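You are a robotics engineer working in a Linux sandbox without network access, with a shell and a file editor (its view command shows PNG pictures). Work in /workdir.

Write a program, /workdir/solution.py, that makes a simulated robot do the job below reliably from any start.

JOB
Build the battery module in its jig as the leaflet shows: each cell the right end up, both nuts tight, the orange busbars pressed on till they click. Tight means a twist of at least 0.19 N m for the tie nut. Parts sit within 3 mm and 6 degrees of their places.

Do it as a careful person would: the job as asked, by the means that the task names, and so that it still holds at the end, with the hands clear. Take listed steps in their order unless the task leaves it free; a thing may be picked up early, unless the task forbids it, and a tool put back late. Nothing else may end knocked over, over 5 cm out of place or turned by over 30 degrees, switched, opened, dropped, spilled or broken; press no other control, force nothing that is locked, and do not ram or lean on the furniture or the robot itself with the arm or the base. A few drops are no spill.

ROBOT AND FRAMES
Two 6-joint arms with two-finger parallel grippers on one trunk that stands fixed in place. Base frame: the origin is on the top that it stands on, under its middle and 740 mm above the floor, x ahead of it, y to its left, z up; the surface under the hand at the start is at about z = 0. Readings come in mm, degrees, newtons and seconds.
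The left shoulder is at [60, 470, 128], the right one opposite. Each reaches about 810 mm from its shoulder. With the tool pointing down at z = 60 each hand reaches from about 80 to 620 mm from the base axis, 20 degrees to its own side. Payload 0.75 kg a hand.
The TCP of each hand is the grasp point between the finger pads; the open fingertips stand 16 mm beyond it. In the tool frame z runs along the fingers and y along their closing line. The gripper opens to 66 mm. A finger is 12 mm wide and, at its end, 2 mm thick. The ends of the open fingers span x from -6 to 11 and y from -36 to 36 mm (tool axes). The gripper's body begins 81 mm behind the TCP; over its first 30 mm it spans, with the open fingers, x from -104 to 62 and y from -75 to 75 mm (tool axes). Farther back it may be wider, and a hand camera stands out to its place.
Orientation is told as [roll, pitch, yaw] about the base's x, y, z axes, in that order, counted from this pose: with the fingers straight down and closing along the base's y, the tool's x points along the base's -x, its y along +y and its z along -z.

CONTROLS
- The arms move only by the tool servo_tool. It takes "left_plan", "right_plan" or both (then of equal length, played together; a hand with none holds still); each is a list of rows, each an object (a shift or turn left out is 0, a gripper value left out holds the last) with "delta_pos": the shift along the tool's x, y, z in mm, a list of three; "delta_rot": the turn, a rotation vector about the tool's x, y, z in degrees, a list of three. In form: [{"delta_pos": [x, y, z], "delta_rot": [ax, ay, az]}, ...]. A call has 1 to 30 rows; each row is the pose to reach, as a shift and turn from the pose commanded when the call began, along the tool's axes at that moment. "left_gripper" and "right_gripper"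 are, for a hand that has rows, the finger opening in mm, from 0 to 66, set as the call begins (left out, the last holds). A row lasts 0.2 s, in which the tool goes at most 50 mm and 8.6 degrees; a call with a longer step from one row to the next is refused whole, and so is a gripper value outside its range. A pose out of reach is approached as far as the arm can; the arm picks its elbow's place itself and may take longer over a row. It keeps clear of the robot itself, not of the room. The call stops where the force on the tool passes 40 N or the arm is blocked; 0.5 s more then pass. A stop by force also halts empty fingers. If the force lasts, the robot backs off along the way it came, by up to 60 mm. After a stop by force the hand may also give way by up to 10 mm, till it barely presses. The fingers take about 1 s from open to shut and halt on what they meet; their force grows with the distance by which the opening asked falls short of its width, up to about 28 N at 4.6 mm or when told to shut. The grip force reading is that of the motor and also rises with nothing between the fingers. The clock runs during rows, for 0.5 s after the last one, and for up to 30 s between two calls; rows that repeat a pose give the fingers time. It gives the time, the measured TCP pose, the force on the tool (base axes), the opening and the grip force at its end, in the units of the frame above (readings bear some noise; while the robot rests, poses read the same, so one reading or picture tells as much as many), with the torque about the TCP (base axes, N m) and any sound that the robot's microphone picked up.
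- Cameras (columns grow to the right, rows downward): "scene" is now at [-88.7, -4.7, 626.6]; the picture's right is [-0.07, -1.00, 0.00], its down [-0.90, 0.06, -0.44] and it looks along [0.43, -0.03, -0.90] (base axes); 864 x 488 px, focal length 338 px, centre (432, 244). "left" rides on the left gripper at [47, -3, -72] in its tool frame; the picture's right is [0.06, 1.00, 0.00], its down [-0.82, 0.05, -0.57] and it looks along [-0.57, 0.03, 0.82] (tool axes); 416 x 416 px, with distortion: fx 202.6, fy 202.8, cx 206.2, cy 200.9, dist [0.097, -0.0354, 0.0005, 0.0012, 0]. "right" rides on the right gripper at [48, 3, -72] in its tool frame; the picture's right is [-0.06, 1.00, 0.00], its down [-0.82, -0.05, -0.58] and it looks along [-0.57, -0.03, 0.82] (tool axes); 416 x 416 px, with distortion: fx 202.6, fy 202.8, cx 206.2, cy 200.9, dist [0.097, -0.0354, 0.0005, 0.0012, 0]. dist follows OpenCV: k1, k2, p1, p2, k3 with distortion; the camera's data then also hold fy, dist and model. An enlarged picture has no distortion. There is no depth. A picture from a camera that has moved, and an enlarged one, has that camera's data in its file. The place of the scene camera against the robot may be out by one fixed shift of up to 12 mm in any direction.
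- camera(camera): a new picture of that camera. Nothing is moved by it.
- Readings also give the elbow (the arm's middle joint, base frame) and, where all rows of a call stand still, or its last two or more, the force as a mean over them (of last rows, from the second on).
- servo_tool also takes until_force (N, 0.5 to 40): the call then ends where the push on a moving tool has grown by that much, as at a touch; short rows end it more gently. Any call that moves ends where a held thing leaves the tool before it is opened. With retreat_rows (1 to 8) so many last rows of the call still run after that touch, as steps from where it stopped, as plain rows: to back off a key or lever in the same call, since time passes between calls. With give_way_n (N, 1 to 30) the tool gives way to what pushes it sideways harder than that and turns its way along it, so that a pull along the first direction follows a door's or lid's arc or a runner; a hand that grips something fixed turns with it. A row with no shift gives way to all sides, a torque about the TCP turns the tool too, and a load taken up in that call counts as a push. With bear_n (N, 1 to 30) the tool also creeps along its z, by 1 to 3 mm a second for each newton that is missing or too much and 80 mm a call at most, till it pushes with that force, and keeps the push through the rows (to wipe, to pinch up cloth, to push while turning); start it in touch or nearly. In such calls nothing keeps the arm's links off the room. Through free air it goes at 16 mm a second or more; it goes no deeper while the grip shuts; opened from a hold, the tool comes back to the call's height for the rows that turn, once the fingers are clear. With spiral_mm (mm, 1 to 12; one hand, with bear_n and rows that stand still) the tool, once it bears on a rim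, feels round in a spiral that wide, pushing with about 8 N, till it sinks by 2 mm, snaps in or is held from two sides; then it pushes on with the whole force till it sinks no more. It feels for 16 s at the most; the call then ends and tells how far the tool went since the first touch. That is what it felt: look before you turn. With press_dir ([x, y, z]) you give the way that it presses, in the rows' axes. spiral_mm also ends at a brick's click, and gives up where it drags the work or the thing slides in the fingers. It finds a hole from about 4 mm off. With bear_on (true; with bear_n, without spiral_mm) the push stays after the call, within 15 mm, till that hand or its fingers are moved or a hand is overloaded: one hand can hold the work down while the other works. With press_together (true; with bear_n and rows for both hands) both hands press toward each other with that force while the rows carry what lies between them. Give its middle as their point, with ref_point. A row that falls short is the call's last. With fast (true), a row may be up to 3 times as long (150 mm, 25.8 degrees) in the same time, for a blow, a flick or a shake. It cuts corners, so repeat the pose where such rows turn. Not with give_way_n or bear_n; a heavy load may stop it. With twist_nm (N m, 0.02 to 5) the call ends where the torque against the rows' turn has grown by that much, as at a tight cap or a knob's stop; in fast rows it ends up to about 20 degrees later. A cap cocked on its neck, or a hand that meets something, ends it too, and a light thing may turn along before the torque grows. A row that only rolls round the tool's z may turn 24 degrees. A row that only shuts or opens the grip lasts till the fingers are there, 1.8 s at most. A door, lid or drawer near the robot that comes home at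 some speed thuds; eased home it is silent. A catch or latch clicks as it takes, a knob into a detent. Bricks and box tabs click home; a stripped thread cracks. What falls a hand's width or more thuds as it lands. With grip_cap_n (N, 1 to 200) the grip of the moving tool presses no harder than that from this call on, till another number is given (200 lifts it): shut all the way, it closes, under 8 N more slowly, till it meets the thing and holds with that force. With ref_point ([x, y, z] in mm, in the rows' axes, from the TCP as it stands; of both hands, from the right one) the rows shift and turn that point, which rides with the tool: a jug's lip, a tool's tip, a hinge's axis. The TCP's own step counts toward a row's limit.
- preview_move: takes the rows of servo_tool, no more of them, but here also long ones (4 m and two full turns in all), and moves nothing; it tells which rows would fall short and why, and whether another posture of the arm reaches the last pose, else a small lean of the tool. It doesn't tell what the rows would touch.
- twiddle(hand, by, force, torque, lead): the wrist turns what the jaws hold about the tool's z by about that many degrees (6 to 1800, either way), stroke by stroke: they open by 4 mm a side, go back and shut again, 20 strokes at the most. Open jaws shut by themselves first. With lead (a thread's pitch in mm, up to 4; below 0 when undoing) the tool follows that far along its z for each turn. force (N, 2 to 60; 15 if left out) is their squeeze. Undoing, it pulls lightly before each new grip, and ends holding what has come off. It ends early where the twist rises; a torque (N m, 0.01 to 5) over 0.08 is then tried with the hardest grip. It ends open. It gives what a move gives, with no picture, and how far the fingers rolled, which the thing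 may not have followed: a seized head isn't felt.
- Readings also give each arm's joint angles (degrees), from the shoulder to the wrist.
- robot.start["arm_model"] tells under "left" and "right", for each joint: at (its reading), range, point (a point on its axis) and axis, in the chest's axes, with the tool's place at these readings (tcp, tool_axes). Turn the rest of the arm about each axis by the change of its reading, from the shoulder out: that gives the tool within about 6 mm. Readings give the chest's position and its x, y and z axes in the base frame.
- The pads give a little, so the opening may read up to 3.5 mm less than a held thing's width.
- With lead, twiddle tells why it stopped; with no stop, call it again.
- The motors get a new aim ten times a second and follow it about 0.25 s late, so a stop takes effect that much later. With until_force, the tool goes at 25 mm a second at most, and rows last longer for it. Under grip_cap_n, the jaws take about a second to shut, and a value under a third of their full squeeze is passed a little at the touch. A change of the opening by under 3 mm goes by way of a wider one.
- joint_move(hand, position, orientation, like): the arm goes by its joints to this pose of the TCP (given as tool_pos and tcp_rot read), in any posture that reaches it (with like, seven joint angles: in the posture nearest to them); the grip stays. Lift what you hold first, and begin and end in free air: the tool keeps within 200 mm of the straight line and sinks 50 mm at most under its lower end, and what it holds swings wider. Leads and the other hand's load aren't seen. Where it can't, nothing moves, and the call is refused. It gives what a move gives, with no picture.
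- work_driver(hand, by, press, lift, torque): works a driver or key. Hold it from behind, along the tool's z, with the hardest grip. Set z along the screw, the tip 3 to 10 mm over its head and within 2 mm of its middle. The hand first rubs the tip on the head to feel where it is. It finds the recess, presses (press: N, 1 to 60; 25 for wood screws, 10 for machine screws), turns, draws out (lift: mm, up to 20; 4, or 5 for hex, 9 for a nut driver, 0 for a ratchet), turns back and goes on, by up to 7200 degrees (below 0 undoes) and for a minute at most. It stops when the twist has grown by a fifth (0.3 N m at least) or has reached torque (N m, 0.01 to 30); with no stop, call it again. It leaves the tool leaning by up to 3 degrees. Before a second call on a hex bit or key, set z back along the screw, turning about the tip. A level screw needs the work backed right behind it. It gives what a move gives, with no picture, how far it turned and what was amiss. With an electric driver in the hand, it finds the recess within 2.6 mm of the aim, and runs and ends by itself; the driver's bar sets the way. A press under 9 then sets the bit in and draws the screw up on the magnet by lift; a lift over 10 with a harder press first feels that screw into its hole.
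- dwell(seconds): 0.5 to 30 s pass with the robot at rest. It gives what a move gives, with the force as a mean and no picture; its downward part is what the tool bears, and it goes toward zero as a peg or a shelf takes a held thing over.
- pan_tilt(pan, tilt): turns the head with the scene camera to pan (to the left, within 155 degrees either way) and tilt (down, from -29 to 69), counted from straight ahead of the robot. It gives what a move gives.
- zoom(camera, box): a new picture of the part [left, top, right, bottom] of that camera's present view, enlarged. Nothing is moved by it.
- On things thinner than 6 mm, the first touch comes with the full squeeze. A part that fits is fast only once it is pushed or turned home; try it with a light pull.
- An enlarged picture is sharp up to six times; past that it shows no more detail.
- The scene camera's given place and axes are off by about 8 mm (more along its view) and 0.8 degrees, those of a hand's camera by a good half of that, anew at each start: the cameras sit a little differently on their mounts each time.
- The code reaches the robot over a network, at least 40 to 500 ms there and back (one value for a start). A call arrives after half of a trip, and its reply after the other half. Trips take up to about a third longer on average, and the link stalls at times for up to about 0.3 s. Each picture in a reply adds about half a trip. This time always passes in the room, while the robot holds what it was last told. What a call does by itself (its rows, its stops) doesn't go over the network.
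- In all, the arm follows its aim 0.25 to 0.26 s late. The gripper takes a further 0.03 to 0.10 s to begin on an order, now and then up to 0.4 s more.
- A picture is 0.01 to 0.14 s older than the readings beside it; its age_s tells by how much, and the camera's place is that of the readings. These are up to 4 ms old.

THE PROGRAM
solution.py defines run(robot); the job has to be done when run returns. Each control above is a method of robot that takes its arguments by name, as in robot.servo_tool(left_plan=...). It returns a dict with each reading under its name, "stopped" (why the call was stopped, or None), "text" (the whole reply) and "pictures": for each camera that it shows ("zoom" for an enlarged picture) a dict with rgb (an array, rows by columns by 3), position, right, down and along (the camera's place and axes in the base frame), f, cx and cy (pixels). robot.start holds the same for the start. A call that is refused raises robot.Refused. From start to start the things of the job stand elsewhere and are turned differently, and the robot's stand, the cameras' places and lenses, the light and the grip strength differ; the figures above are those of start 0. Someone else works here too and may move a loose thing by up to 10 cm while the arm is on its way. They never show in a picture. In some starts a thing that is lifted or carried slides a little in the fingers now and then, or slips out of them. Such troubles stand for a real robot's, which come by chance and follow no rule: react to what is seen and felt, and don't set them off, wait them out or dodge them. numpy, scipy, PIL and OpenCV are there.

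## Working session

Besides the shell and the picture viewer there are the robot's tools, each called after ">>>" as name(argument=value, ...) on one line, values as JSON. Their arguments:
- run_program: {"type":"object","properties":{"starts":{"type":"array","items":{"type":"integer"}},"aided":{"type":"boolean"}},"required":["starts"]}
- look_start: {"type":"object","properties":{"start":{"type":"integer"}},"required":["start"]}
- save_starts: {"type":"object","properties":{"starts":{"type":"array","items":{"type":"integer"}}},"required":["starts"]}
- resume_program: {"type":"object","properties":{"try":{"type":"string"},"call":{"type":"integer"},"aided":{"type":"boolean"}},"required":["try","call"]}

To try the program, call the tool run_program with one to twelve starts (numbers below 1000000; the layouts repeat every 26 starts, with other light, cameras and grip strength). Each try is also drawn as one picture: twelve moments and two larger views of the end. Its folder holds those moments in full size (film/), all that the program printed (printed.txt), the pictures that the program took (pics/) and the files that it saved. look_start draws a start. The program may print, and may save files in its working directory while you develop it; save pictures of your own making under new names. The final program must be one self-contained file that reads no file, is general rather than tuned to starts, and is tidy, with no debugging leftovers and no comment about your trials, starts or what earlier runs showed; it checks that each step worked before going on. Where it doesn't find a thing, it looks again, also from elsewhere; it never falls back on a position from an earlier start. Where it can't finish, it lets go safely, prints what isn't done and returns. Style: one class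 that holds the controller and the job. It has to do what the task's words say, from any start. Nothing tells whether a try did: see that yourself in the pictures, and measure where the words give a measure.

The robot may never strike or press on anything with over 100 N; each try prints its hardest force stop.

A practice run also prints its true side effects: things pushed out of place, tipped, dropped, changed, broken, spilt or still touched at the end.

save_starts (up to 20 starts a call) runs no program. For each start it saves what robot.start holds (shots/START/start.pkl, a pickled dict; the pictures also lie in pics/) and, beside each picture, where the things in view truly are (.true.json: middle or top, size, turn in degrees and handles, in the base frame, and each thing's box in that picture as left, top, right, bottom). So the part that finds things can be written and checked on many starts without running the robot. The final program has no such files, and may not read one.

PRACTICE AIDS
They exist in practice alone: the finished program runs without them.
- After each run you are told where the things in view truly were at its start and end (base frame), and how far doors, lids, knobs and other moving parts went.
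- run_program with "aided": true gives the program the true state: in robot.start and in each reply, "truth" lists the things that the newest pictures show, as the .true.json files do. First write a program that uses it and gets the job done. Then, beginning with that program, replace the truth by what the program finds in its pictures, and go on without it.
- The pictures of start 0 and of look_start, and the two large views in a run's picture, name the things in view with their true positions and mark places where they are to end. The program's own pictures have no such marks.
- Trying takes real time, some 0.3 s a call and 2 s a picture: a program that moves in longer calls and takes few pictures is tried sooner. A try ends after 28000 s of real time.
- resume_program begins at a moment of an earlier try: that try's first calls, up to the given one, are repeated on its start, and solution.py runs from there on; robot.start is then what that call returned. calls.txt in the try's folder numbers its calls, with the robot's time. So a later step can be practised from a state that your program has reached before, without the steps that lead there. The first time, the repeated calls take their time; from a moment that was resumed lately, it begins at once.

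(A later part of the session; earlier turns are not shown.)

```bash
cd /workdir && cat src/e_core.py
```

```text
class Assembler:
    """Estimates where everything is, steers the arms and does the job."""

    def __init__(self, robot):
        self.robot = robot
        self.bodies, self.cov = [], np.zeros((0, 0))
        self.head = self.add_body('scene')
        self.arms = [self.add_arm(name, side) for name, side in (('left', 1), ('right', -1))]
        self.parts, self.spare, self.doubted, self.tried = [], [], [], []
        self.todo, self.built, self.placed, self.clicked = list(LEAFLET), {}, None, False
        self.stand = self.add_body('stand')
        for camera in [self.head] + [arm.camera for arm in self.arms]:
            camera.lens = make_view(robot.start['pictures'][camera.kind])
        self.take_in(robot.start)

    # ------------------------------------------------------------ the filter
    # A body has a pose T in its parent's frame and six entries in the filter: a shift and a turn.

    def add_body(self, kind, parent=None, T=None, doubt=np.zeros(6)):
        size = len(self.cov)
        body = Record(kind=kind, slot=slice(size, size + 6), shape=MODELS.get(kind), arm=None, floor=-99.0)
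        self.bodies.append(body)
        self.cov = np.pad(self.cov, (0, 6))
        self.put(body, parent, np.eye(4) if T is None else T, doubt)
        return body

    def add_arm(self, name, side):
        start = self.robot.start
        chain = make_chain(start['arm_model'][name], start['chest position'], LEAN_BACK if side > 0 else 60.0)
        arm = Record(name=name, side=side, chain=chain, q=chain.rest, aim=chain.rest, load=None, opening=None,
                     parked=False, stopped=True,
                     lag=LAG.copy(), lag_cov=np.array([np.diag(doubt ** 2) for doubt in LAG_DOUBT]), offsets=np.zeros(6))
        arm.sense = np.sign(chain.axes[5] @ chain.tool[:3, 2])  # of the last joint, about the tool's z
        arm.base = self.add_body('base', doubt=[1.0, 1.0, 1.0, 0.1, 0.1, 0.1])
        arm.joints = self.add_body('joints', arm.base, doubt=np.full(6, 1.5))
        arm.joints.arm = arm
        arm.tool = self.add_body('tool', arm.joints, doubt=WOBBLE)
        arm.fingers = self.add_body('fingers', arm.tool)
        arm.mount = inv(read_pose(start, name)) @ camera_pose(start['pictures'][name])
        arm.camera = self.add_body(name, arm.tool, arm.mount, [4.5, 4.5, 5.0, 0.6, 0.6, 0.6])
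        return arm

    def put(self, body, parent, T, doubt):
        """Forgets what was known about a body's pose and begins anew."""
        body.parent, body.T = parent, T
        self.cov[body.slot] = self.cov[:, body.slot] = 0.0
        self.loosen(body, doubt)

    def loosen(self, body, doubt, pivot=None):
        """The body may have moved by so much, turning about a point of its parent's frame or about its origin."""
        rates = np.eye(6) if pivot is None else lever(body.T[:3, 3] - pivot)
        self.cov[body.slot, body.slot] += rates @ np.diag(np.square(doubt)) @ rates.T

    def locate(self, body):
        """A body's pose in the base frame, and its step for each entry of the filter."""
        if body is None:
            return np.eye(4), np.zeros((6, len(self.cov)))
        outer, rates = self.locate(body.parent)
        inner, own = forward(body.arm.chain, body.arm.q + body.arm.offsets) if body.arm else (body.T, np.eye(6))
        T = outer @ inner
        rates = lever(T[:3, 3] - outer[:3, 3]) @ rates
        rates[:, body.slot] += turned(outer[:3, :3]) @ own
        return T, rates

    def where(self, body):
        return self.locate(body)[0]

    def between(self, frame, body):
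        """Like locate, but in the frame of another body."""
        (A, by_frame), (B, by_body) = self.locate(frame), self.locate(body)
        return inv(A) @ B, turned(A[:3, :3].T) @ (by_body - lever(B[:3, 3] - A[:3, 3]) @ by_frame)

    def hand_over(self, body, parent):
        """From now on the body moves with another parent."""
        T, rates = self.between(parent, body)
        change = np.eye(len(self.cov))
        change[body.slot] = rates
        body.parent, body.T, self.cov = parent, T, change @ self.cov @ change.T

    def correct(self, rates, information, pull, noise):
        """Takes in a measurement of six values that change with the filter's entries at these rates."""
        shared = self.cov @ rates.T
        gain = shared @ np.linalg.inv(np.eye(6) + information @ (rates @ shared + noise))
        self.cov = self.cov - gain @ information @ shared.T
        self.cov = (self.cov + self.cov.T) / 2
        for body, step in zip(self.bodies, (gain @ pull).reshape(-1, 6)):
            if body.arm:
                body.arm.offsets = body.arm.offsets + step
            else:
                body.T = nudge(body.T, step)

    def moved_to(self, arm, T, near):
        """Notes a reading of the tool's pose; the part of its error that depends on the posture fades."""
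        q = inverse(arm.chain, T, near)
        step = gap(T, forward(arm.chain, arm.q)[0])
        keep = np.exp(-(norm(step[:3]) + 2 * norm(step[3:])) / WOBBLE_RANGE)
        arm.q, arm.tool.T = q, nudge(np.eye(4), keep * gap(arm.tool.T, np.eye(4)))
        self.cov[arm.tool.slot] *= keep
        self.cov[:, arm.tool.slot] *= keep
        self.loosen(arm.tool, WOBBLE * np.sqrt(1 - keep ** 2))

    # ------------------------------------------------------------ seeing

    def picture(self, camera, points=None):
        """A view from a camera, enlarged around the given points of the base frame."""
        box = [0, 0, *camera.lens.size.tolist()]
        if points is not None:
            box = frame_around(camera.lens, apply(inv(self.where(camera)), points), 5.0 if camera is self.head else 2.0)
        view = make_view(self.robot.zoom(camera=camera.kind, box=box)['pictures']['zoom'])
        view.camera = camera
        for arm in self.arms:
            if arm.camera is camera:
                self.moved_to(arm, view.told @ inv(arm.mount), arm.q)
        return view

    def in_sight(self, view, body, points):
        """Which of a body's points are in a view, with nothing else that is known in front of them."""
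        camera, points = self.where(view.camera), apply(self.where(body), points)
        shown = in_picture(view, apply(inv(camera), points)) & (points[:, 2] > body.floor)
        for other in self.parts + [arm.fingers for arm in self.arms]:
            if other is not body and shown.any():
                inward = inv(self.where(other))
                eye, ends = apply(inward, camera[:3, 3]), apply(inward, points[shown])
                if other.kind == body.kind == 'busbar':  # an edge does not show against the same colour either
                    ends = 2 * ends - eye
                shown[shown] = ~hidden(other.shape, eye, ends, 1.0)
        return shown

    def has_marks(self, view, body, T):
        """Whether a body that lies at T in the camera's axes has its colours at the right ends."""
        for points, red in body.shape.marks:
            points = points[self.in_sight(view, body, points) & ~hidden(body.shape, inv(T)[:3, 3], points, -0.6)]
            if len(points) > 3 and looks_red(view, apply(T, points)) != red:
                return False
        return True

    def fit(self, view, body, within=None):
        """Looks for a body where it is expected in a view, or only within so many mm and degrees of that."""
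        expected, rates = self.between(view.camera, body)
        samples = facing(body.shape, inv(expected)[:3, 3])
        shown = self.in_sight(view, body, samples[0])
        if body.kind == 'plate' and body.parent and body.parent is view.camera.parent:  # seen end-on
            shown &= abs(samples[1][:, 0]) > 0.7
        samples = [column[shown] for column in samples]
        if samples[4].sum() < 14:
            return None
        noise = np.diag(np.square([0.1 + 0.0005 * norm(expected[:3, 3])] * 3 + [0.1] * 3))
        if body.kind == 'plate' and body.parent and body.parent.kind == 'tool':
            blind = [0, 9, 0, 9, 0, 9] if view.camera is self.head else [16, 0, 16, 0, 16, 0]  # side-on or end-on
            noise += turned(expected[:3, :3]) @ np.diag(blind) @ turned(expected[:3, :3]).T
        cov = rates @ self.cov @ rates.T + noise
        if within:
            cov = np.linalg.inv(np.linalg.inv(cov) + np.eye(6) / within ** 2)
        fit = fit_pose(view, samples, expected, cov, body.shape.bevel)
        fit.rates, fit.noise = rates, noise
        fit.good = fit.share > LEAST_SHARE and fit.surprise < 5.5 and self.has_marks(view, body, nudge(expected, fit.step))
        self.note_match(view, body, samples, expected, fit, fit.good)  #dev
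        return fit

    def match(self, view, body, within=None):
        """Takes in what a view shows of a body: True if seen, False if not there, None if out of sight."""
        fit = self.fit(view, body, within)
        if fit and fit.good:
            self.correct(fit.rates, fit.information, fit.pull, fit.noise)
        return fit and fit.good

    def around(self, part, margin=15.0):
        corners = part.shape.corners
        return apply(self.where(part), box(*np.c_[corners.min(0) - margin, corners.max(0) + margin]))

    def inspect(self, camera, part, points):
        """Whether a picture around some points shows a part; whatever else is near is matched too."""
        near = [other for other in self.parts if other is not part and other.kind != 'leaflet'
                and norm(self.where(other)[:3, 3] - points.mean(0)) < 170]
        landmarks = []
        if camera is self.head:
            self.loosen(camera, [1.5, 1.5, 1.5, 0.1, 0.1, 0.1])
            landmarks = [other for other in near if other.kind in ('jig', 'lower')]
        view = self.picture(camera, points)
        order = landmarks + [part] + [other for other in near if other not in landmarks]
        return [self.match(view, body) for body in order][len(landmarks)]

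    # ------------------------------------------------------------ moving

    def take_in(self, reply):
        self.reply = reply
        self.clicked |= any(word in reply['text'].partition('heard')[2] for word in ('snap', 'click'))
        for arm in self.arms:
            self.moved_to(arm, read_pose(reply, arm.name), np.array(reply[arm.name + '_joint angles'])[JOINTS])
            opening = reply[arm.name + '_grip_width']
            if arm.opening is None or abs(opening - arm.opening) > 0.2:
                arm.opening, arm.fingers.shape = opening, finger_model(opening)

    def call(self, control, **arguments):
        self.take_in(getattr(self.robot, control)(**arguments))
        return self.reply

    def as_read(self, arm, goal):
        """The pose that the arm reads when its tool truly is at the goal."""
        inner = inv(arm.base.T) @ goal @ inv(arm.tool.T)
        chain = Record(**{**vars(arm.chain), 'rest': arm.chain.rest - arm.offsets})
        return chain, inner

    def set_aim(self, arm):
        """Gives the arm a known aim again, about where it stands; rows count from the aim."""
        aim = self.lead(arm, arm.q, np.zeros(6)).clip(arm.chain.low, arm.chain.high)
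        T = forward(arm.chain, aim)[0]
        angles = Rotation.from_matrix(T[:3, :3] @ DOWN).as_euler('xyz', degrees=True)
        self.call('joint_move', hand=arm.name, position=T[:3, 3].tolist(), orientation=angles.tolist(),
                  like=np.insert(arm.q, 2, 0.0).tolist())
        arm.aim, arm.stopped = aim, False

    def play(self, arm, aims, opening=None):
        """Sends joint aims as rows; False if the arm was stopped on the way."""
        poses = within_steps(arm.chain, [arm.aim] + aims)
        start = forward(arm.chain, arm.aim)[0]
        grip = {} if opening is None else {arm.name + '_gripper': float(opening)}
        for first in range(0, len(poses), 20):
            steps = [gap(inv(start) @ T, np.eye(4)) for T in poses[first:first + 20]]
            if not self.servo(arm, [row(step[:3], step[3:]) for step in steps], **grip):
                return False
            start = start @ nudge(np.eye(4), steps[-1])
        arm.aim = aims[-1]
        return True

    def servo(self, arm, rows, **options):
        """One call of rows; after a stop, the arm's aim is where it stands."""
        stopped = self.call('servo_tool', **{arm.name + '_plan': rows}, **options)['stopped']
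        if stopped:
            arm.aim, arm.stopped = arm.q, True
        return not stopped

    def roll(self, arm, angle, **options):
        """Turns the tool about its z with the last joint alone; False if it was stopped."""
        aim, count = arm.aim + arm.sense * angle * np.eye(6)[5], int(abs(angle) / 20) + 1
        rows = [row(turn=angle * min(k / count, 1.0) * Z) for k in range(1, count + 2)]
        done = self.servo(arm, rows, **options)
        arm.aim = aim if done else arm.aim
        return done

    def lag_terms(self, arm, q, ways):
        return lag_terms(arm.chain, q, ways, KINDS[arm.load.kind].mass if arm.load else 0.0)

    def lead(self, arm, q, ways):
        """The aim at which joints that move these ways come to rest at q."""
        return q + (self.lag_terms(arm, q, ways) * arm.lag).sum(1)

    def follow(self, arm, path, opening=None, free=True):
        """Leads each joint along a path by as much as it trails; free moves also teach how much that is."""
        start, steps, arm.parked = arm.q, np.diff([arm.q] + path, axis=0), False
        ways = np.clip(steps * len(path) / 0.08, -1, 1)
        aims = [self.lead(arm, q, way) for q, way in zip([start] + path, [ways[0], *ways])]
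        done = self.play(arm, aims + aims[-1:], opening)
        self.note_move(arm, start, path[-1], ways[-1], free)  #dev
        if free and (not done or abs(path[-1] - arm.q).max() > 6):
            arm.stopped = True
            raise RuntimeError(f'the {arm.name} arm did not get where it was sent')
        if free:
            terms = self.lag_terms(arm, arm.q, ways[-1])
            for lag, cov, term, miss in zip(arm.lag, arm.lag_cov, terms, path[-1] - arm.q):
                cov[0, 0] += 0.05 ** 2
                gain = cov @ term / (term @ cov @ term + 0.18 ** 2) * abs(term[2])
                lag += gain * np.clip(miss, -1.0, 1.0)
                cov -= np.outer(gain, term @ cov)

    def move(self, arm, goal, pace=20.0, free=True):
        """A straight move of the tool; one that is not free may touch something."""
        chain, inner = self.as_read(arm, goal)
        self.follow(arm, straight(chain, arm.q, inner, pace), free=free)

    def lift(self, arm, height):
        """Up and out of touch."""
        self.move(arm, raised(self.where(arm.tool), height), 8.0, free=False)

    def settle(self, arm, goal, points, tolerance):
        """Moves again until some points of the tool's frame are where the goal has them."""
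        for _ in range(8):
            miss = apply(self.where(arm.tool), points) - apply(goal, points)
            if np.linalg.norm(miss * (1, 1, 0.35), axis=1).max() < tolerance:
                return
            self.move(arm, goal)

    def travel(self, arm, goal, opening=None):
        """Up, across above everything on the table, and down."""
        if arm.stopped:
            self.set_aim(arm)
        chain, inner = self.as_read(arm, goal)
        load = [apply(arm.load.T, arm.load.shape.corners)] if arm.load else []
        points = np.vstack([arm.fingers.shape.corners] + load)

        def above(T):
            return raised(T, max(0.0, CLEAR_HEIGHT - apply(T, points)[:, 2].min()))
        up = straight(chain, arm.q, above(forward(chain, arm.q)[0]), 25.0)
        over = posture(chain, above(inner))
        self.follow(arm, up + swing(chain, up[-1], over, points) + straight(chain, over, inner, 20.0), opening)

    def grip(self, arm, opening):
        self.play(arm, [arm.aim] * (5 if opening == 0 else 3), opening)

    def park(self, but=None):
        for arm in self.arms:
            if arm is not but and not arm.parked:
                self.travel(arm, hand_pose((330, 440 * arm.side, 230), 180))
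                arm.parked = True
```

```bash
cd /workdir && cat src/b_vision.py src/b2_fit.py
```

```text
# ---------------------------------------------------------------- edge models
# A row of a model: point, direction, own side, the face's normal, the other face's normal (only for
# an edge that counts as an outline), tint, the least cosine at which the face can be seen, and whether
# the edge is sure to show.

LIGHT, DARK, RED, WARM, GREEN = range(5)  # what an edge's own side has more of


def edge_rows(points, along, inward, face, other, tint, least=0.12):
    n = len(points)
    vectors = [np.broadcast_to(v, (n, 3)) for v in (points, along, inward, face, other)]
    return np.hstack(vectors + [np.tile([tint, least, 1.0], (n, 1))])


def faint(rows):
    return np.c_[rows[:, :17], np.zeros(len(rows))]


def line(a, b, inward, face, tint, other=(0, 0, 0), step=3.0):
    a, b = np.array(a, float), np.array(b, float)
    n = max(2, round(norm(b - a) / step))
    return edge_rows(a + np.outer((np.arange(n) + 0.5) / n, b - a), (b - a) / norm(b - a), inward, face, other, tint)


def ring(centre, r, tint, n=20, face=Z, rim=False, least=0.12, own=-1):
    """The edge of a disc; as a rim, it counts only where it is the outline of its cylinder."""
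    a = np.arange(n) * 2 * np.pi / n
    out = np.c_[np.cos(a), np.sin(a), 0 * a]
    return edge_rows(np.array(centre) + r * out, np.cross(Z, out), own * out, face, out * rim, tint, least)


def top(x, y, z, tint, sides='xXyY', step=3.0):
    """The edges of a rectangle that faces up; x and X name its low and high side in x."""
    ends = {'x': ((x[0], y[0]), (x[0], y[1]), X), 'X': ((x[1], y[0]), (x[1], y[1]), -X),
            'y': ((x[0], y[0]), (x[1], y[0]), Y), 'Y': ((x[0], y[1]), (x[1], y[1]), -Y)}
    return np.vstack([line((*a, z), (*b, z), inward, Z, tint, step=step) for a, b, inward in map(ends.get, sides)])


def outline(x, y, z, tint, skip='', step=3.0):
    """The outline of a box, without the edges of the faces named in skip."""
    span, axes, names, rows = (x, y, z), np.eye(3), ('xX', 'yY', 'zZ'), []
    for k, i, j in ((0, 1, 2), (1, 2, 0), (2, 0, 1)):
        for a, b in ((0, 0), (0, 1), (1, 0), (1, 1)):
            if names[i][a] not in skip and names[j][b] not in skip:
                ends = [axes[i] * span[i][a] + axes[j] * span[j][b] + axes[k] * end for end in span[k]]
                one, two = axes[i] * (2 * a - 1), axes[j] * (2 * b - 1)
                rows.append(line(*ends, -(one + two), one, tint, two, step))
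    return np.vstack(rows)


def box(x, y, z):
    return np.array([(a, b, c) for a in x for b in y for c in z], float)


def cylinder(x, r, z):
    return np.array([(x + r * np.cos(a), r * np.sin(a), c) for a in np.arange(12) * np.pi / 6 for c in z])


def model(edges, solids, flanks=(), marks=(), bevel=0.15):
    """Edges, convex solids (as corners), flanks of upright cylinders as (x, radius, heights, tint),
    and marks that tell its ends apart, as (points, whether they are red)."""
    return Record(rows=np.vstack(edges), flanks=flanks, marks=marks, bevel=bevel, corners=np.vstack(solids),
                  planes=[np.unique(ConvexHull(s).equations.round(5), axis=0) for s in solids])


def hidden(shape, eye, points, grow):
    """Which points lie behind the shape's solids (grown by so many mm), seen from the eye."""
    result = np.zeros(len(points), bool)
    for planes in shape.planes:
        rate = (points - eye) @ planes[:, :3].T
        t = (grow - planes[:, :3] @ eye - planes[:, 3]) / np.where(abs(rate) < 1e-9, 1e-9, rate)
        result |= np.where(rate < 0, t, 0.0).max(1) < np.where(rate >= 0, t, 1.0).min(1)
    return result


def depth_in(shape, points):
    """How deep each point lies in the shape's solids; below zero outside them."""
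    return np.max([-(points @ planes[:, :3].T + planes[:, 3]).max(1) for planes in shape.planes], axis=0)


def facing(shape, eye):
    """Point, direction, own side, tint and sureness of the edge samples that the shape shows to the eye."""
    rows = shape.rows
    sight = eye - rows[:, :3]
    sight /= np.linalg.norm(sight, axis=1, keepdims=True)
    one, two = (sight * rows[:, 9:12]).sum(1), (sight * rows[:, 12:15]).sum(1)
    is_outline = (one * two < 0) & (np.minimum(abs(one), abs(two)) > 0.03)
    found = [rows[np.where(rows[:, 12:15].any(1), is_outline, one > rows[:, 16])]]
    for x, r, heights, tint in shape.flanks:
        away = eye[:2] - (x, 0)
        for side in (-1, 1) if norm(away) > 1.8 * r else ():
            out = rot((heading(away) + side * np.arccos(r / norm(away)) / RAD) * Z)[:, 0]
            found.append(faint(edge_rows(x * X + r * out + np.outer(heights, Z), Z, -out, out, 0.0, tint)))
    rows = np.vstack(found)
    rows = rows[(rows[:, 16] > 0.5) | ~hidden(shape, eye, rows[:, :3], -0.6)]
    return rows[:, :3], rows[:, 3:6], rows[:, 6:9], rows[:, 15].astype(int), rows[:, 17] > 0


# ---------------------------------------------------------------- pictures

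def tints(rgb):
    """How light, dark, red, warm and green the colours are."""
    r, g, b = rgb[..., 0], rgb[..., 1], rgb[..., 2]
    total = r + g + b + 30.0
    light = np.log(total)
    return np.stack([light, -light, 2.5 * (r - g) / total, 2.5 * (r - b) / total, 2.0 * (2 * g - r - b) / total], -1)


def camera_pose(picture):
    axes = np.array([picture[k] for k in ('right', 'down', 'along')], float).T
    return pose(picture['position'], Rotation.from_matrix(axes).as_matrix())


def make_view(picture):
    """A picture without distortion, made ready for matching."""
    rgb = cv2.GaussianBlur(picture['rgb'].astype(np.float32), (0, 0), 0.6)
    return Record(rgb=rgb, tints=tints(rgb), size=np.array(rgb.shape[1::-1]), f=picture['f'],
                  centre=np.array([picture['cx'], picture['cy']]) - 0.5, told=camera_pose(picture))


def project(view, points):
    """Pixels of points that are given in the camera's axes."""
    return points[..., :2] / np.maximum(points[..., 2:], 1.0) * view.f + view.centre


def in_picture(view, points, margin=3):
    pixels = project(view, points)
    return (points[..., 2] > 10) & (pixels > margin).all(-1) & (pixels < view.size - 1 - margin).all(-1)


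def looks_red(view, points):
    u = np.clip(np.rint(project(view, points)).astype(int), 0, view.size - 1)
    return np.median(view.tints[u[:, 1], u[:, 0], RED]) > 0.35


def frame_around(view, points, most):
    """A box of the view's own shape around points in the camera's axes, enlarging by `most` at the most."""
    pixels = np.clip(project(view, points), 0, view.size)
    low, high = pixels.min(0), pixels.max(0)
    size = view.size * np.clip(((high - low) / view.size).max(), 1 / most, 1.0)
    corner = np.clip((low + high - size) / 2, 0, view.size - size)
    return [int(v) for v in np.r_[corner, corner + size]]


def edge_normals(view, points, along, inward):
    """Unit normals of edges in the picture, pointing to their own side."""
    pixels = project(view, points)
    step = project(view, points + 0.1 * along) - pixels
    normals = step[:, ::-1] * (1, -1) / (np.linalg.norm(step, axis=1, keepdims=True) + 1e-12)
    return normals * np.sign(((project(view, points + 0.1 * inward) - pixels) * normals).sum(1))[:, None]


def contrast(view, pixels, normals, tint, width):
    """For each set of pixels, how clearly the picture has the expected edges there."""
    def tint_at(spots):
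        u = np.clip(np.rint(spots).astype(int), 0, view.size - 1)
        return view.tints[u[..., 1], u[..., 0], tint]
    return np.clip(tint_at(pixels + width * normals) - tint_at(pixels - width * normals), -0.1, 0.3).mean(-1)


def find_edges(view, pixels, normals, tint, reach):
    """Offsets of the three clearest fitting edges along each normal (nan where there is none)."""
    def colours(spots):
        u = spots.astype(np.float32)
        return cv2.remap(view.rgb, u[..., 0], u[..., 1], cv2.INTER_LINEAR, borderMode=cv2.BORDER_REPLICATE)
    steps = np.arange(-reach - 3.0, reach + 3.1, 0.5)
    spots = pixels[:, None] + normals[:, None] * steps[None, :, None]
    side = normals[:, None, ::-1] * (0.8, -0.8)
    rgb = (colours(spots) + colours(spots + side) + colours(spots - side)) / 3
    own = np.take_along_axis(tints(rgb), tint[:, None, None], 2)[..., 0]
    rise = own[:, 6:] - own[:, :-6]
    peak = np.zeros_like(rise, bool)
    peak[:, 1:-1] = (rise[:, 1:-1] >= rise[:, :-2]) & (rise[:, 1:-1] > rise[:, 2:])
    score = np.where(peak & (rise > 0.08), rise, 0.0)
    best = np.argsort(-score, axis=1)[:, :3]
    strength = np.take_along_axis(score, best, 1)
    # The exact place is where the colour itself changes fastest.
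    rows = np.arange(len(pixels))[:, None]
    swing = rgb[rows, best + 6] - rgb[rows, best]
    near = np.clip(best[..., None] + np.arange(-1, 8), 1, len(steps) - 2)
    slope = ((rgb[rows[..., None], near + 1] - rgb[rows[..., None], near - 1]) * swing[:, :, None]).sum(3)
    weight = np.maximum(slope - 0.5 * slope.max(2, keepdims=True), 0.0) + 1e-9
    return np.where(strength > 0.3 * strength[:, :1], (weight * steps[near]).sum(2) / weight.sum(2), np.nan)


def search_table(view, camera, shape, level, area, yaws, grid=2.0):
    """Places where a shape may stand at a level within an area, best first, as (score, pose)."""
    rows = shape.rows[(abs(shape.rows[:, 5]) < 0.1) & (shape.rows[:, 11] + shape.rows[:, 14] > 0.5) & (shape.rows[:, 17] > 0)]
    rows = rows[np.linspace(0, len(rows) - 1, min(len(rows), 110)).astype(int)]
    pad = int(np.linalg.norm(rows[:, :2], axis=1).max() / grid) + 2
    xs, ys = (np.arange(low - pad * grid, high + pad * grid, grid) for low, high in area)
    nx, ny = len(xs) - 2 * pad, len(ys) - 2 * pad
    layers, slopes = {}, {}

    def slope(height, tint, sector):
        if (height, tint) not in layers:
            points = apply(inv(camera), np.stack(np.meshgrid(xs, ys, [level + height], indexing='ij'), -1)[:, :, 0])
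            u = project(view, points).astype(np.float32)
            smooth = cv2.GaussianBlur(view.tints[..., tint], (0, 0), max(0.3, 0.4 * grid * view.f / camera[2, 3]))
            flat = cv2.remap(smooth, u[..., 0], u[..., 1], cv2.INTER_LINEAR, borderMode=cv2.BORDER_REPLICATE)
            layers[height, tint] = np.float32(np.gradient(flat)) * 2 * in_picture(view, points)
        if (height, tint, sector) not in slopes:
            gx, gy = layers[height, tint]
            c, s = np.float32(np.cos(sector * np.pi / 8)), np.float32(np.sin(sector * np.pi / 8))
            slopes[height, tint, sector] = np.clip(c * gx + s * gy - 0.5 * abs(s * gx - c * gy), -0.05, 0.25)
        return slopes[height, tint, sector]

    best, best_yaw = np.full((nx, ny), -1.0, np.float32), np.zeros((nx, ny))
    for yaw in yaws:
        R, score = rot(yaw * Z), np.zeros((nx, ny), np.float32)
        for row in rows:
            i, j = np.rint((R @ row[:3])[:2] / grid).astype(int) + pad
            score += slope(round(row[2]), int(row[15]), round(heading(R @ row[6:9]) / 22.5) % 16)[i:i + nx, j:j + ny]
        best_yaw[score > best] = yaw
        best = np.maximum(best, score)
    peaks = np.argwhere(best == cv2.dilate(best, np.ones((9, 9), np.uint8)))
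    peaks = peaks[np.argsort(-best[tuple(peaks.T)])[:24]]
    return [(best[i, j] / len(rows) / 0.25, pose((xs[i + pad], ys[j + pad], level), yaw=best_yaw[i, j]))
            for i, j in peaks]


def pixel_rates(view, points, origin):
    """How the pixels of a body's points move with a step of the body about its origin."""
    x, y, z = points.T
    by_point = view.f / z[:, None, None] * np.stack([np.c_[z / z, 0 * z, -x / z], np.c_[0 * z, z / z, -y / z]], 1)
    return np.concatenate([by_point, np.cross((points - origin)[:, None], by_point) * RAD], 2)


def rough_step(view, samples, start, cov):
    """The likely step from start that lays the edges best onto the picture, by a narrowing random search."""
    points, along, inward, tint, _ = (part[::len(part) // 120 + 1] for part in samples)
    points, R = apply(start, points), start[:3, :3]
    normals, pixels = edge_normals(view, points, along @ R.T, inward @ R.T), project(view, points)
    root = np.linalg.cholesky(cov)
    rates = pixel_rates(view, points, start[:3, 3]) @ root
    across = np.einsum('ni,nij->nj', normals, rates)
    power, axes = np.linalg.eigh(across.T @ across / len(points))
    spread, rates = np.sqrt(np.maximum(power, 1e-9)), rates @ axes
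    if spread.max() < 1.0:
        return np.zeros(6)
    random = np.random.default_rng(0)
    draws = 1.4 * random.normal(size=(4000 if spread.max() > 5 else 800, 6)) * np.minimum(spread / 3, 1)
    draws[0] = 0
    for width in (4.0, 3.0, 2.5, 2.0, 1.5)[0 if spread.max() > 5 else 2:]:
        moved = pixels + (draws @ rates.reshape(-1, 6).T).reshape(len(draws), -1, 2)
        best = draws[np.argsort(0.001 * (draws ** 2).sum(1) - contrast(view, moved, normals, tint, width))[:30]]
        jitter = random.normal(size=(900, 6)) * np.minimum(0.5 * width / spread, 0.5)
        draws = np.vstack([best, np.repeat(best, 30, axis=0) + jitter])
    return root @ axes @ best[0]


def fit_pose(view, samples, start, cov, bevel):
    """Fits a body's pose in the camera's axes, given its expected pose and that pose's covariance.

    Gives the step from start, what the picture alone says about that step (information and pull), and
    the share of the sure edge samples that found their edge.  As the light on its bevels makes a body look
    a little fatter or thinner, a common offset of its edges is fitted too.
    """
    points, along, inward, tint, sure = samples
    step, stiffness = rough_step(view, samples, start, cov), np.linalg.inv(cov)
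    tolerance = max(1.0, 0.35 * view.f / np.median(apply(start, points)[:, 2]))
    swell = 0.0
    for reach in tolerance * np.array([4.0, 3.0, 2.0, 2.0]):
        T = nudge(start, step)
        seen, R = apply(T, points), T[:3, :3]
        normals = edge_normals(view, seen, along @ R.T, inward @ R.T)
        rates = np.einsum('ni,nij->nj', normals, pixel_rates(view, seen, T[:3, 3]))
        by_swell = view.f / seen[:, 2]
        offsets = np.nan_to_num(find_edges(view, project(view, seen), normals, tint, reach), nan=99.0)
        offsets += (rates @ step)[:, None]
        for _ in range(4):
            misses = offsets - (rates @ step + by_swell * swell)[:, None]
            nearest = np.arange(len(misses)), abs(misses).argmin(1)
            miss, offset = misses[nearest], offsets[nearest]
            weight = np.maximum(1 - (miss / reach) ** 2, 0) ** 2 * min(1.0, 80 / len(miss)) / (0.5 * tolerance) ** 2
            to_swell = weight * by_swell / (weight @ by_swell ** 2 + 1 / bevel ** 2)
            weighted = weight[:, None] * (rates - np.outer(by_swell, to_swell @ rates))
            information, pull = weighted.T @ rates, weighted.T @ offset
            step = np.linalg.solve(information + stiffness, pull)
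            swell = to_swell @ (offset - rates @ step)
    hit, lengthwise = abs(miss) < tolerance, abs(along[:, 0]) > 0.7
    shares = [hit[group].mean() + 0.2 for group in (sure & lengthwise, sure & ~lengthwise) if group.sum() > 5]
    return Record(step=step, information=information, pull=pull, share=min([hit[sure].mean()] + shares),
                  surprise=np.sqrt(step @ stiffness @ step))
```

```bash
cd /workdir && cat src/d_kin.py src/f_job.py devtail.py x2.py lg.sh crop.py
```

```text
# ---------------------------------------------------------------- the arms

JOINTS = [0, 1, 3, 4, 5, 6]  # the entries of a joint reading that move
# How far each joint trails its aim, to begin with, by the terms of lag_terms; and how unsure that is.
LAG = np.array([[0, 0, 0.16, 0], [0.09, 0.18, 0.21, 0.1], [0, 0.1, 0.15, 0.05], [0, 0, 0.17, 0], [0, 0, 0.2, 0], [0, 0, 0.2, 0]])
LAG_DOUBT = np.array([[0.05, 0, 0.05, 0], [0.3, 0.05, 0.1, 0.03], [0.3, 0.1, 0.1, 0.03], [0.05, 0.3, 0.05, 0], [0.1, 0.5, 0.05, 0], [0.05, 0, 0.05, 0]])
LEAN_BACK = 14.0  # of the left upper arm, which has a wall behind it
LEAST_BEND = 22.0  # of the elbow
PAD = np.array([2.5, 0.0, 10.0])  # where the fingers hold, in the tool's frame
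WOBBLE = np.array([0.7, 0.7, 0.7, 0.25, 0.25, 0.25])  # the part of the tool's error that changes with the posture
WOBBLE_RANGE = 250.0  # over so long a move it changes
CLEAR_HEIGHT = 125.0  # above everything that stands on the table
AWKWARD = 14.0  # a strain from which on a small part is first brought nearer
TRIES = 6
LEAST_SHARE = 0.5  # of a body's edges that a picture has to show


def make_chain(description, chest, lean_back):
    def column(key):
        return np.array(description[key], float)[JOINTS]
    low, high = column('range').T + [[3.0], [-3.0]]
    low[1:3] = -lean_back, LEAST_BEND
    axes = Rotation.from_matrix(np.array(description['tool_axes']).T).as_matrix()
    return Record(rest=column('at'), low=low, high=high, points=column('point') + chest,
                  axes=column('axis') / np.linalg.norm(column('axis'), axis=1, keepdims=True),
                  tool=pose(np.add(description['tcp'], chest), axes))


def forward(chain, q):
    """The tool's pose at these joint angles, and its step for a degree of each joint."""
    T, points, axes = np.eye(4), [], []
    for point, axis, angle in zip(chain.points, chain.axes, q - chain.rest):
        points.append(apply(T, point))
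        axes.append(T[:3, :3] @ axis)
        R = rot(axis * angle)
        T = T @ pose(point - R @ point, R)
    T = T @ chain.tool
    return T, np.c_[np.cross(axes, T[:3, 3] - points) * RAD, axes].T


def lag_terms(chain, q, ways, mass):
    """What a joint's lag is made of: a constant, the weight it bears, and friction, which grows with that weight."""
    T, rates = forward(chain, q)
    weight = sum(share * (lever(-back * T[:3, 2]) @ rates)[2] for share, back in ((0.3, 200), (1.0, 110), (mass, 0)))
    weight = weight / (100 * RAD) - 1.2 * np.sin((q[1] + 11.3) * RAD) * (np.arange(6) == 1)
    return np.c_[np.ones(6), weight, ways, ways * abs(weight)]


def inverse(chain, goal, q):
    """Joint angles near q that bring the tool as near to the goal as the joints' ranges let it come."""
    for _ in range(25):
        T, rates = forward(chain, q)
        miss, free = gap(goal, T), np.ones(6, bool)
        for _ in range(2):
            step = np.linalg.solve((rates * free).T @ (rates * free) + 1e-3 * np.eye(6), (rates * free).T @ miss)
            free &= ~((q <= chain.low) & (step < 0) | (q >= chain.high) & (step > 0))
        q = np.clip(q + step / max(1.0, abs(step).max() / 15), chain.low, chain.high)
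        if abs(step).max() < 2e-3:
            break
    return q


def posture(chain, goal):
    """Joint angles for a goal, with the elbow up and the wrist not flipped."""
    q = np.array([0.0, 15.0, 80.0, 0.0, 85.0, 0.0])
    now, wanted = (heading(apply(T, -200 * Z) - chain.points[0]) for T in (forward(chain, q)[0], goal))
    q[0] = wrap(wanted - now) * chain.axes[0, 2]
    T, rates = forward(chain, q)
    q[5] = wrap(heading(goal[:3, 1]) - heading(T[:3, 1])) * rates[5, 5]
    return inverse(chain, goal, np.clip(q, chain.low, chain.high))


def straight(chain, q, goal, pace):
    """Joint angles along a straight move, `pace` mm apart at most."""
    start = forward(chain, q)[0]
    step, path = gap(goal, start), [q]
    count = int(max(norm(step[:3]) / pace, norm(step[3:]) / 4)) + 1
    for share in np.arange(1, count + 1) / count:
        path.append(inverse(chain, nudge(start, share * step), path[-1]))
    return path[1:]


def swing(chain, start, end, underside):
    """Joint angles along a free move on which the points `underside` sink no lower than at its ends."""
    def lowest(T):
        return apply(T, underside)[:, 2].min()
    A, B = forward(chain, start)[0], forward(chain, end)[0]
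    count = int(max(norm(A[:3, 3] - B[:3, 3]) / 30, abs(end - start).max() / 6)) + 1
    path = []
    for share in np.arange(1, count + 1) / count:
        q = start + share * (end - start)
        T = forward(chain, q)[0]
        path.append(inverse(chain, raised(T, (1 - share) * lowest(A) + share * lowest(B) - lowest(T)), q))
    return path


def within_steps(chain, aims):
    """The tool's poses for a list of joint aims, with more put in where a row would be too long."""
    poses = [forward(chain, aims[0])[0]]
    for before, after in zip(aims, aims[1:]):
        step = gap(forward(chain, after)[0], poses[-1])
        count = int(max(norm(step[:3]) / 46, norm(step[3:]) / 8)) + 1
        poses += [forward(chain, before + (after - before) * k / count)[0] for k in range(1, count + 1)]
    return poses[1:]


def read_pose(reply, name):
    axes = Rotation.from_euler('xyz', reply[name + '_tcp_rot'], degrees=True).as_matrix() @ DOWN
    return pose(reply[name + '_tool_pos'], axes)


def row(shift=(0, 0, 0), turn=(0, 0, 0)):
    return {'delta_pos': [float(v) for v in shift], 'delta_rot': [float(v) for v in turn]}


def hand_pose(at, yaw, tilt=0.0):
    """The tool at a point with its camera toward yaw; a tilt leans the wrist toward that side."""
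    return pose(at, rot((yaw + 180) * Z) @ DOWN @ rot(-tilt * Y))


def grip_pose(kind, side, tilt=0.0, shift=0.0):
    """The tool in the frame of a part that it holds.  A nut has to be on the tool's own axis."""
    return pose(yaw=side) @ hand_pose((shift, 0, KINDS[kind].pad), 0, tilt) @ pose(-PAD * (kind != 'nut', 1, 1))


def is_small(part):
    return np.ptp(part.shape.corners[:, 0]) < 60


HAND = np.array([(x, y, -81.0) for x in (-104, -80, -55, -30, 0, 30, 62) for y in (-75, -50, -25, 0, 25, 50, 75)]
                + [(x, y, -60.0) for x in (35, 62) for y in (-15, 15)]
                + [(x, y, -38.0) for x in (-27, 33) for y in (-60, 60)]
                + [(x, y, z) for x in (-45, 45) for y in (-45, 45) for z in (-130.0, -180.0, -230.0)])

    # ------------------------------------------------------------ finding the parts

    def aim_head(self, pan, tilt):
        self.call('pan_tilt', pan=pan, tilt=tilt)
        told = camera_pose(self.robot.camera(camera='scene')['pictures']['scene'])
        self.put(self.head, None, told, [10, 10, 10, 0.7, 0.7, 0.7])

    def add_part(self, kind, T):
        """A part that may rest on the table about there."""
        part = self.spare.pop() if self.spare else self.add_body(kind)
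        part.kind, part.shape, part.floor = kind, MODELS[kind], KINDS[kind].floor
        self.put(part, None, T, KINDS[kind].resting)
        self.parts.append(part)
        return part

    def forget(self, part):
        self.parts.remove(part)
        self.placed = None if part is self.placed else self.placed
        self.spare.append(part)

    def loose(self, kind):
        return [part for part in self.parts if part.kind == kind and part.parent is None]

    def missing(self):
        """How many more of each kind have to be found."""
        wanted = Counter(['jig', 'leaflet'] + [place.kind for place in self.todo[bool(self.placed):]])
        return {kind: wanted[kind] - len(self.loose(kind)) for kind in KINDS if wanted[kind] > len(self.loose(kind))}

    def is_taken(self, T):
        """Whether a known thing already is where another would stand."""
        spots = [T[:3, 3] + height * Z for height in (4, 12)]
        return any(depth_in(other.shape, apply(inv(self.where(other)), spots)).max() > -6 for other in self.parts)

    def find(self, kind, views):
        """Adds the best places for the missing parts of a kind in views of the table."""
        spec, count, spots, graded = KINDS[kind], self.missing().get(kind, 0), [], []
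        for view, area in views if count else []:
            found = search_table(view, self.where(view.camera), MODELS[kind], spec.level, area, spec.yaws, spec.grid)
            if kind == 'lower':  # only their colours tell its ends apart
                found += [(score, T @ pose(yaw=180)) for score, T in found]
            spots += [(score - sum(norm(T[:3, 3] - spot) < 8 for spot in self.doubted), T, view)
                      for score, T in found if score > 0.3]
        for score, T, view in sorted(spots, key=lambda spot: -spot[0]):
            if len(graded) < 2 * count + 6 and not self.is_taken(T):
                part = self.add_part(kind, T)
                fit = self.fit(view, part, within=1.5 + spec.grid)
                graded += [(score + fit.share, T, view)] if fit and fit.good else []
                self.forget(part)
        for grade, T, view in sorted(graded, key=lambda spot: -spot[0]):
            if kind in self.missing() and not self.is_taken(T):
                part = self.add_part(kind, T)
                self.note_find(kind, grade, T, [g[0] for g in graded])  #dev
                if not self.match(view, part, within=1.5 + spec.grid):
                    self.forget(part)

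    def area_view(self, x, y):
        """An enlarged scene picture of an area of the table, with that area."""
        return self.picture(self.head, box(np.add(x, (-90, 90)), np.add(y, (-60, 60)), (0,))), (x, y)

    def survey(self):
        """Checks where the loose parts are and finds the missing ones, with the hands' cameras if need be."""
        self.park()
        views = [self.area_view(x, y) for x in ((-80, 150), (150, 380), (380, 620))
                 for y in ((-660, -220), (-220, 220), (220, 660))]
        for part in [part for kind in KINDS if kind != 'jig' for part in self.loose(kind)]:
            fits = [self.fit(view, part) for view, _ in views]
            if any(fits) and not any(fit.good for fit in fits if fit):
                self.forget(part)
        for kind in self.missing():
            if kind == 'minus' and self.loose('plus'):  # their tray shows them best in a picture of its own
                spots = np.array([self.where(cell)[:2, 3] for cell in self.loose('plus')])
                x, y = np.c_[spots.min(0) - 60, spots.max(0) + 60]
                views.insert(0, (self.picture(self.head, box(x, y, (20, 74))), (x, y)))
            self.find(kind, views)
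        for arm in self.arms:
            for x, y in ((380, 330), (330, 90), (150, 200)):
                if set(self.missing()) - {'leaflet'}:
                    self.look_from_above(arm, x, y * arm.side)
        self.park()

    def look_from_above(self, arm, x, y):
        """Looks for the missing parts with a hand's camera."""
        self.park(but=arm)
        self.travel(arm, hand_pose((x, y, 230), heading((x, y) - arm.chain.points[0, :2]), 0), 66)
        view = self.picture(arm.camera)
        for part in list(self.parts):
            self.match(view, part)
        for kind in self.missing():
            self.find(kind, [(view, ((x - 220, x + 220), (y - 220, y + 220)))])

    def bare_spots(self):
        """Points in front of the robot around which the scene camera shows nothing but table."""
        self.park()
        view, (x, y) = self.area_view((40, 460), (-330, 330))
        grid = np.stack(np.meshgrid(np.arange(*x, 2.0), np.arange(*y, 2.0), [0.0], indexing='ij'), -1)[:, :, 0]
        u = project(view, apply(inv(self.where(self.head)), grid)).astype(np.float32)
        flat = cv2.remap(view.tints[..., 1:], u[..., 0], u[..., 1], cv2.INTER_LINEAR)
        unlike = abs(flat - np.median(flat, axis=(0, 1))) * (0.4, 1, 1, 1) > 0.15
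        edge = abs(flat - cv2.blur(flat, (5, 5))) > 0.06
        room = 2 * cv2.distanceTransform(np.pad(~(unlike | edge).any(2), 1).astype(np.uint8), cv2.DIST_L2, 5)
        return grid[::12, ::12][room[1:-1:12, 1:-1:12] > 34]

    def calibrate(self, arm):
        """Learns where the hand's camera sits from the fingers, and the joints' errors from views of the jig."""
        for opening in (24, 66):
            self.grip(arm, opening)
            tips = apply(self.where(arm.tool), box((-9, 9), (-opening, opening), (-20, 16)))
            self.match(self.picture(arm.camera, tips), arm.fingers)
        jig = self.built['jig']
        for turn, tilt, height in ((0, 15, 190), (40, 5, 160), (-35, 20, 160)):
            centre = self.where(jig)[:3, 3]
            back = (arm.chain.points[0] - centre) * (1, 1, 0)
            at = centre + back / norm(back) * max(60.0, norm(back) - 470) + height * Z
            self.travel(arm, hand_pose(at, heading(back) + turn, tilt))
            self.inspect(arm.camera, jig, self.around(jig, 150))
        self.park()


# ================= development wrapper (not part of the final program)
import pickle, os, time
np.set_printoptions(precision=2, suppress=True, linewidth=170)
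class Tally:
    def __init__(s, robot): s.r = robot; s.n = 0; s.start = robot.start; s.Refused = robot.Refused; s.texts = open('replies.txt', 'w')
    def __getattr__(s, name):
        f = getattr(s.r, name)
        def g(**k):
            s.n += 1; r = f(**k)
            if name not in ('zoom', 'camera'):
                extra = [l for l in r['text'].split('\n') if not l.startswith(('left_', 'right_', 'chest', 'head pan', 't:', 'left joints allow', 'right joints allow'))]
                if extra or r['stopped']: s.texts.write(f"{s.n} {name} {r['stopped']} {extra}\n"); s.texts.flush()
            return r
        return g
class Dev(Assembler):
    def __init__(s, robot):
        s.moves = []; s.views = []; s.log = open('log.txt', 'w'); s.cur = None; s.t0 = time.time(); os.makedirs('v', exist_ok=True)
        super().__init__(Tally(robot))
    def say(s, *a): print(f'[{s.robot.n}]', *a, file=s.log, flush=True)
    def note(s, *a): s.say('**', *a)
    def note_find(s, kind, grade, T, gs): s.say('found', kind, round(grade, 2), T[:3, 3], round(heading(T[:3, 0])))
    def picture(s, camera, points=None):
        s.flush(); view = super().picture(camera, points)
        s.cur = dict(n=s.robot.n, im=None, view=view, marks=[], cam=camera.kind, matches=[], q={a.name: a.q.copy() for a in s.arms},
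                     load={a.name: a.load.kind if a.load else None for a in s.arms}, opening={a.name: a.opening for a in s.arms}, camT=s.where(camera))
        return view
    def flush(s):
        c, s.cur = s.cur, None
        if c is None: return
        v = c.pop('view'); sc = 1.5 if c['cam'] != 'scene' else 1
        raw = np.clip(v.rgb[:, :, ::-1], 0, 255).astype(np.uint8)
        im = cv2.resize(raw, None, fx=sc, fy=sc, interpolation=cv2.INTER_CUBIC)
        for uv, col in c.pop('marks'):
            for u in uv:
                if np.all(np.abs(u) < 5000): cv2.circle(im, tuple(int(round(a)) for a in ((u + 0.5) * sc - 0.5) * 16), 12, col, -1, cv2.LINE_AA, 4)
        cv2.imwrite(f"v/{c['n']:04d}.jpg", im, [1, 85])
        c.update(f=v.f, centre=v.centre, told=v.told, im=cv2.imencode('.jpg', raw, [1, 96])[1]); s.views.append(c)
    def note_match(s, view, body, samples, expected, fit, found):
        T = nudge(expected, fit.step); R = s.where(view.camera)[:3, :3]
        s.say(f'   {view.camera.kind[0]} sees {body.kind}{body.slot.start // 6} {"ok" if found else "NO"} n={len(samples[0])} share={fit.share:.2f} surp={fit.surprise:.1f} step={turned(R) @ fit.step}')
        if s.cur and s.cur['view'] is view:
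            s.cur['marks'].append((project(view, apply(T, samples[0])), (0, 255, 255) if found else (255, 0, 255)))
            s.cur['matches'].append(dict(kind=body.kind, id=body.slot.start // 6, found=found, T=T, expected=expected, info=fit.information, pull=fit.pull, share=fit.share, samples=samples, parent=body.parent.kind if body.parent else None))
    def note_move(s, arm, start, goal, way, free):
        s.moves.append(dict(n=s.robot.n, arm=arm.name, start=start.copy(), goal=goal.copy(), q=arm.q.copy(), aim=arm.aim.copy(), way=way, free=free, load=arm.load.kind if arm.load else None,
                            force=np.r_[s.reply[arm.name + '_force'], s.reply[arm.name + '_moment']], lag=arm.lag.copy()))
        e = gap(forward(arm.chain, arm.q)[0], forward(arm.chain, goal)[0])
        s.say(f'{arm.name[0]} move {"" if free else "(contact) "}to {s.where(arm.tool)[:3, 3].round(1)} err={e} F={s.reply[arm.name + "_force"]} g={arm.opening} {s.reply["stopped"] or ""}')
    def state(s): return {k: v for k, v in vars(s).items() if k not in ('robot', 'log', 'moves', 'views', 'cur', 't0', 'reply')}
    def checkpoint(s, name):
        s.say('CHECKPOINT', name, f't={s.reply["t"]} real={time.time() - s.t0:.0f}')
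        lenses = [(c, c.lens) for c in [s.head] + [a.camera for a in s.arms]]
        for c, l in lenses: c.lens = Record(size=l.size, f=l.f, centre=l.centre)
        pickle.dump((s.robot.n, s.state(), {k: v for k, v in s.reply.items() if k != 'pictures'}), open(f'cp_{name}.pkl', 'wb'))
    def finish(s):
        s.flush(); pickle.dump(dict(moves=s.moves, views=s.views, chains={a.name: a.chain for a in s.arms}), open('dev.pkl', 'wb'))
        print(f'calls {s.robot.n} t={s.reply["t"]} real={time.time() - s.t0:.0f} cpu={time.process_time():.0f}')
def resumed(robot, path):
    s = Dev.__new__(Dev); n, state, s.reply = pickle.load(open(path, 'rb')); vars(s).update(state)
    s.moves = []; s.views = []; s.log = open('log.txt', 'w'); s.cur = None; s.t0 = time.time(); os.makedirs('v', exist_ok=True)
    s.robot = Tally(robot); s.robot.n = n
    for a in s.arms: a.fingers.shape = finger_model(a.opening)
    for b in s.bodies:
        if b.kind in MODELS: b.shape = MODELS[b.kind]
    return s
def run(robot):
    s = Dev(robot)
    try:
        s.build()
    finally:
        s.finish()
#!/bin/sh
# lg.sh run [from] [to] : compact log
f=$(ls -d /workdir/runs/$1* | head -1)/log.txt
awk -v a=${2:-0} -v b=${3:-99999} '{n=substr($1,2)+0; if(n>=a&&n<=b)print}' $f | cut -c1-175
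# crop.py run cols size n:kind ... : enlarged raw crops around a matched part, with the fitted model
import pickle,sys,glob,cv2,numpy as np
from solution import *
run=glob.glob(f'runs/{sys.argv[1]}*')[0]; d=pickle.load(open(run+'/dev.pkl','rb')); V={v['n']:v for v in d['views']}
cols=int(sys.argv[2]); half=int(sys.argv[3]); ims=[]; S=480
for a in sys.argv[4:]:
    n,kind=a.split(':'); v=V[int(n)]; im=cv2.imdecode(v['im'],1); view=Record(f=v['f'],centre=v['centre'])
    ms=[m for m in v['matches'] if m['kind']==kind.rstrip('-')]; c=project(view,apply(ms[0]['T'],[0,0,8.]))
    k=S/(2*half); M=np.array([[k,0,S/2-k*c[0]],[0,k,S/2-k*c[1]]]); o=cv2.warpAffine(im,M,(S,S),flags=cv2.INTER_CUBIC)
    o=np.clip(255*(o/255.)**0.75,0,255).astype(np.uint8)
    for m in v['matches'] if not kind.endswith('-') else []:
        P=m['samples'][0]
        if m['kind']=='lower': P=np.vstack([P]+[ring((x,0,z),3,0,12)[:,:3] for x in STUDS for z in (79,93)])
        for u in project(view,apply(m['T'],P))@M[:,:2].T+M[:,2]:
            if abs(u).max()<3000: cv2.circle(o,tuple(int(t) for t in u*16),16,(0,255,255) if m['found'] else (255,0,255),-1,cv2.LINE_AA,4)
    cv2.putText(o,a,(3,14),0,.5,(0,255,255),1); ims.append(o)
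while len(ims)%cols: ims.append(ims[0]*0)
cv2.imwrite('pics/m.png',np.vstack([np.hstack(ims[i:i+cols]) for i in range(0,len(ims),cols)]))
```

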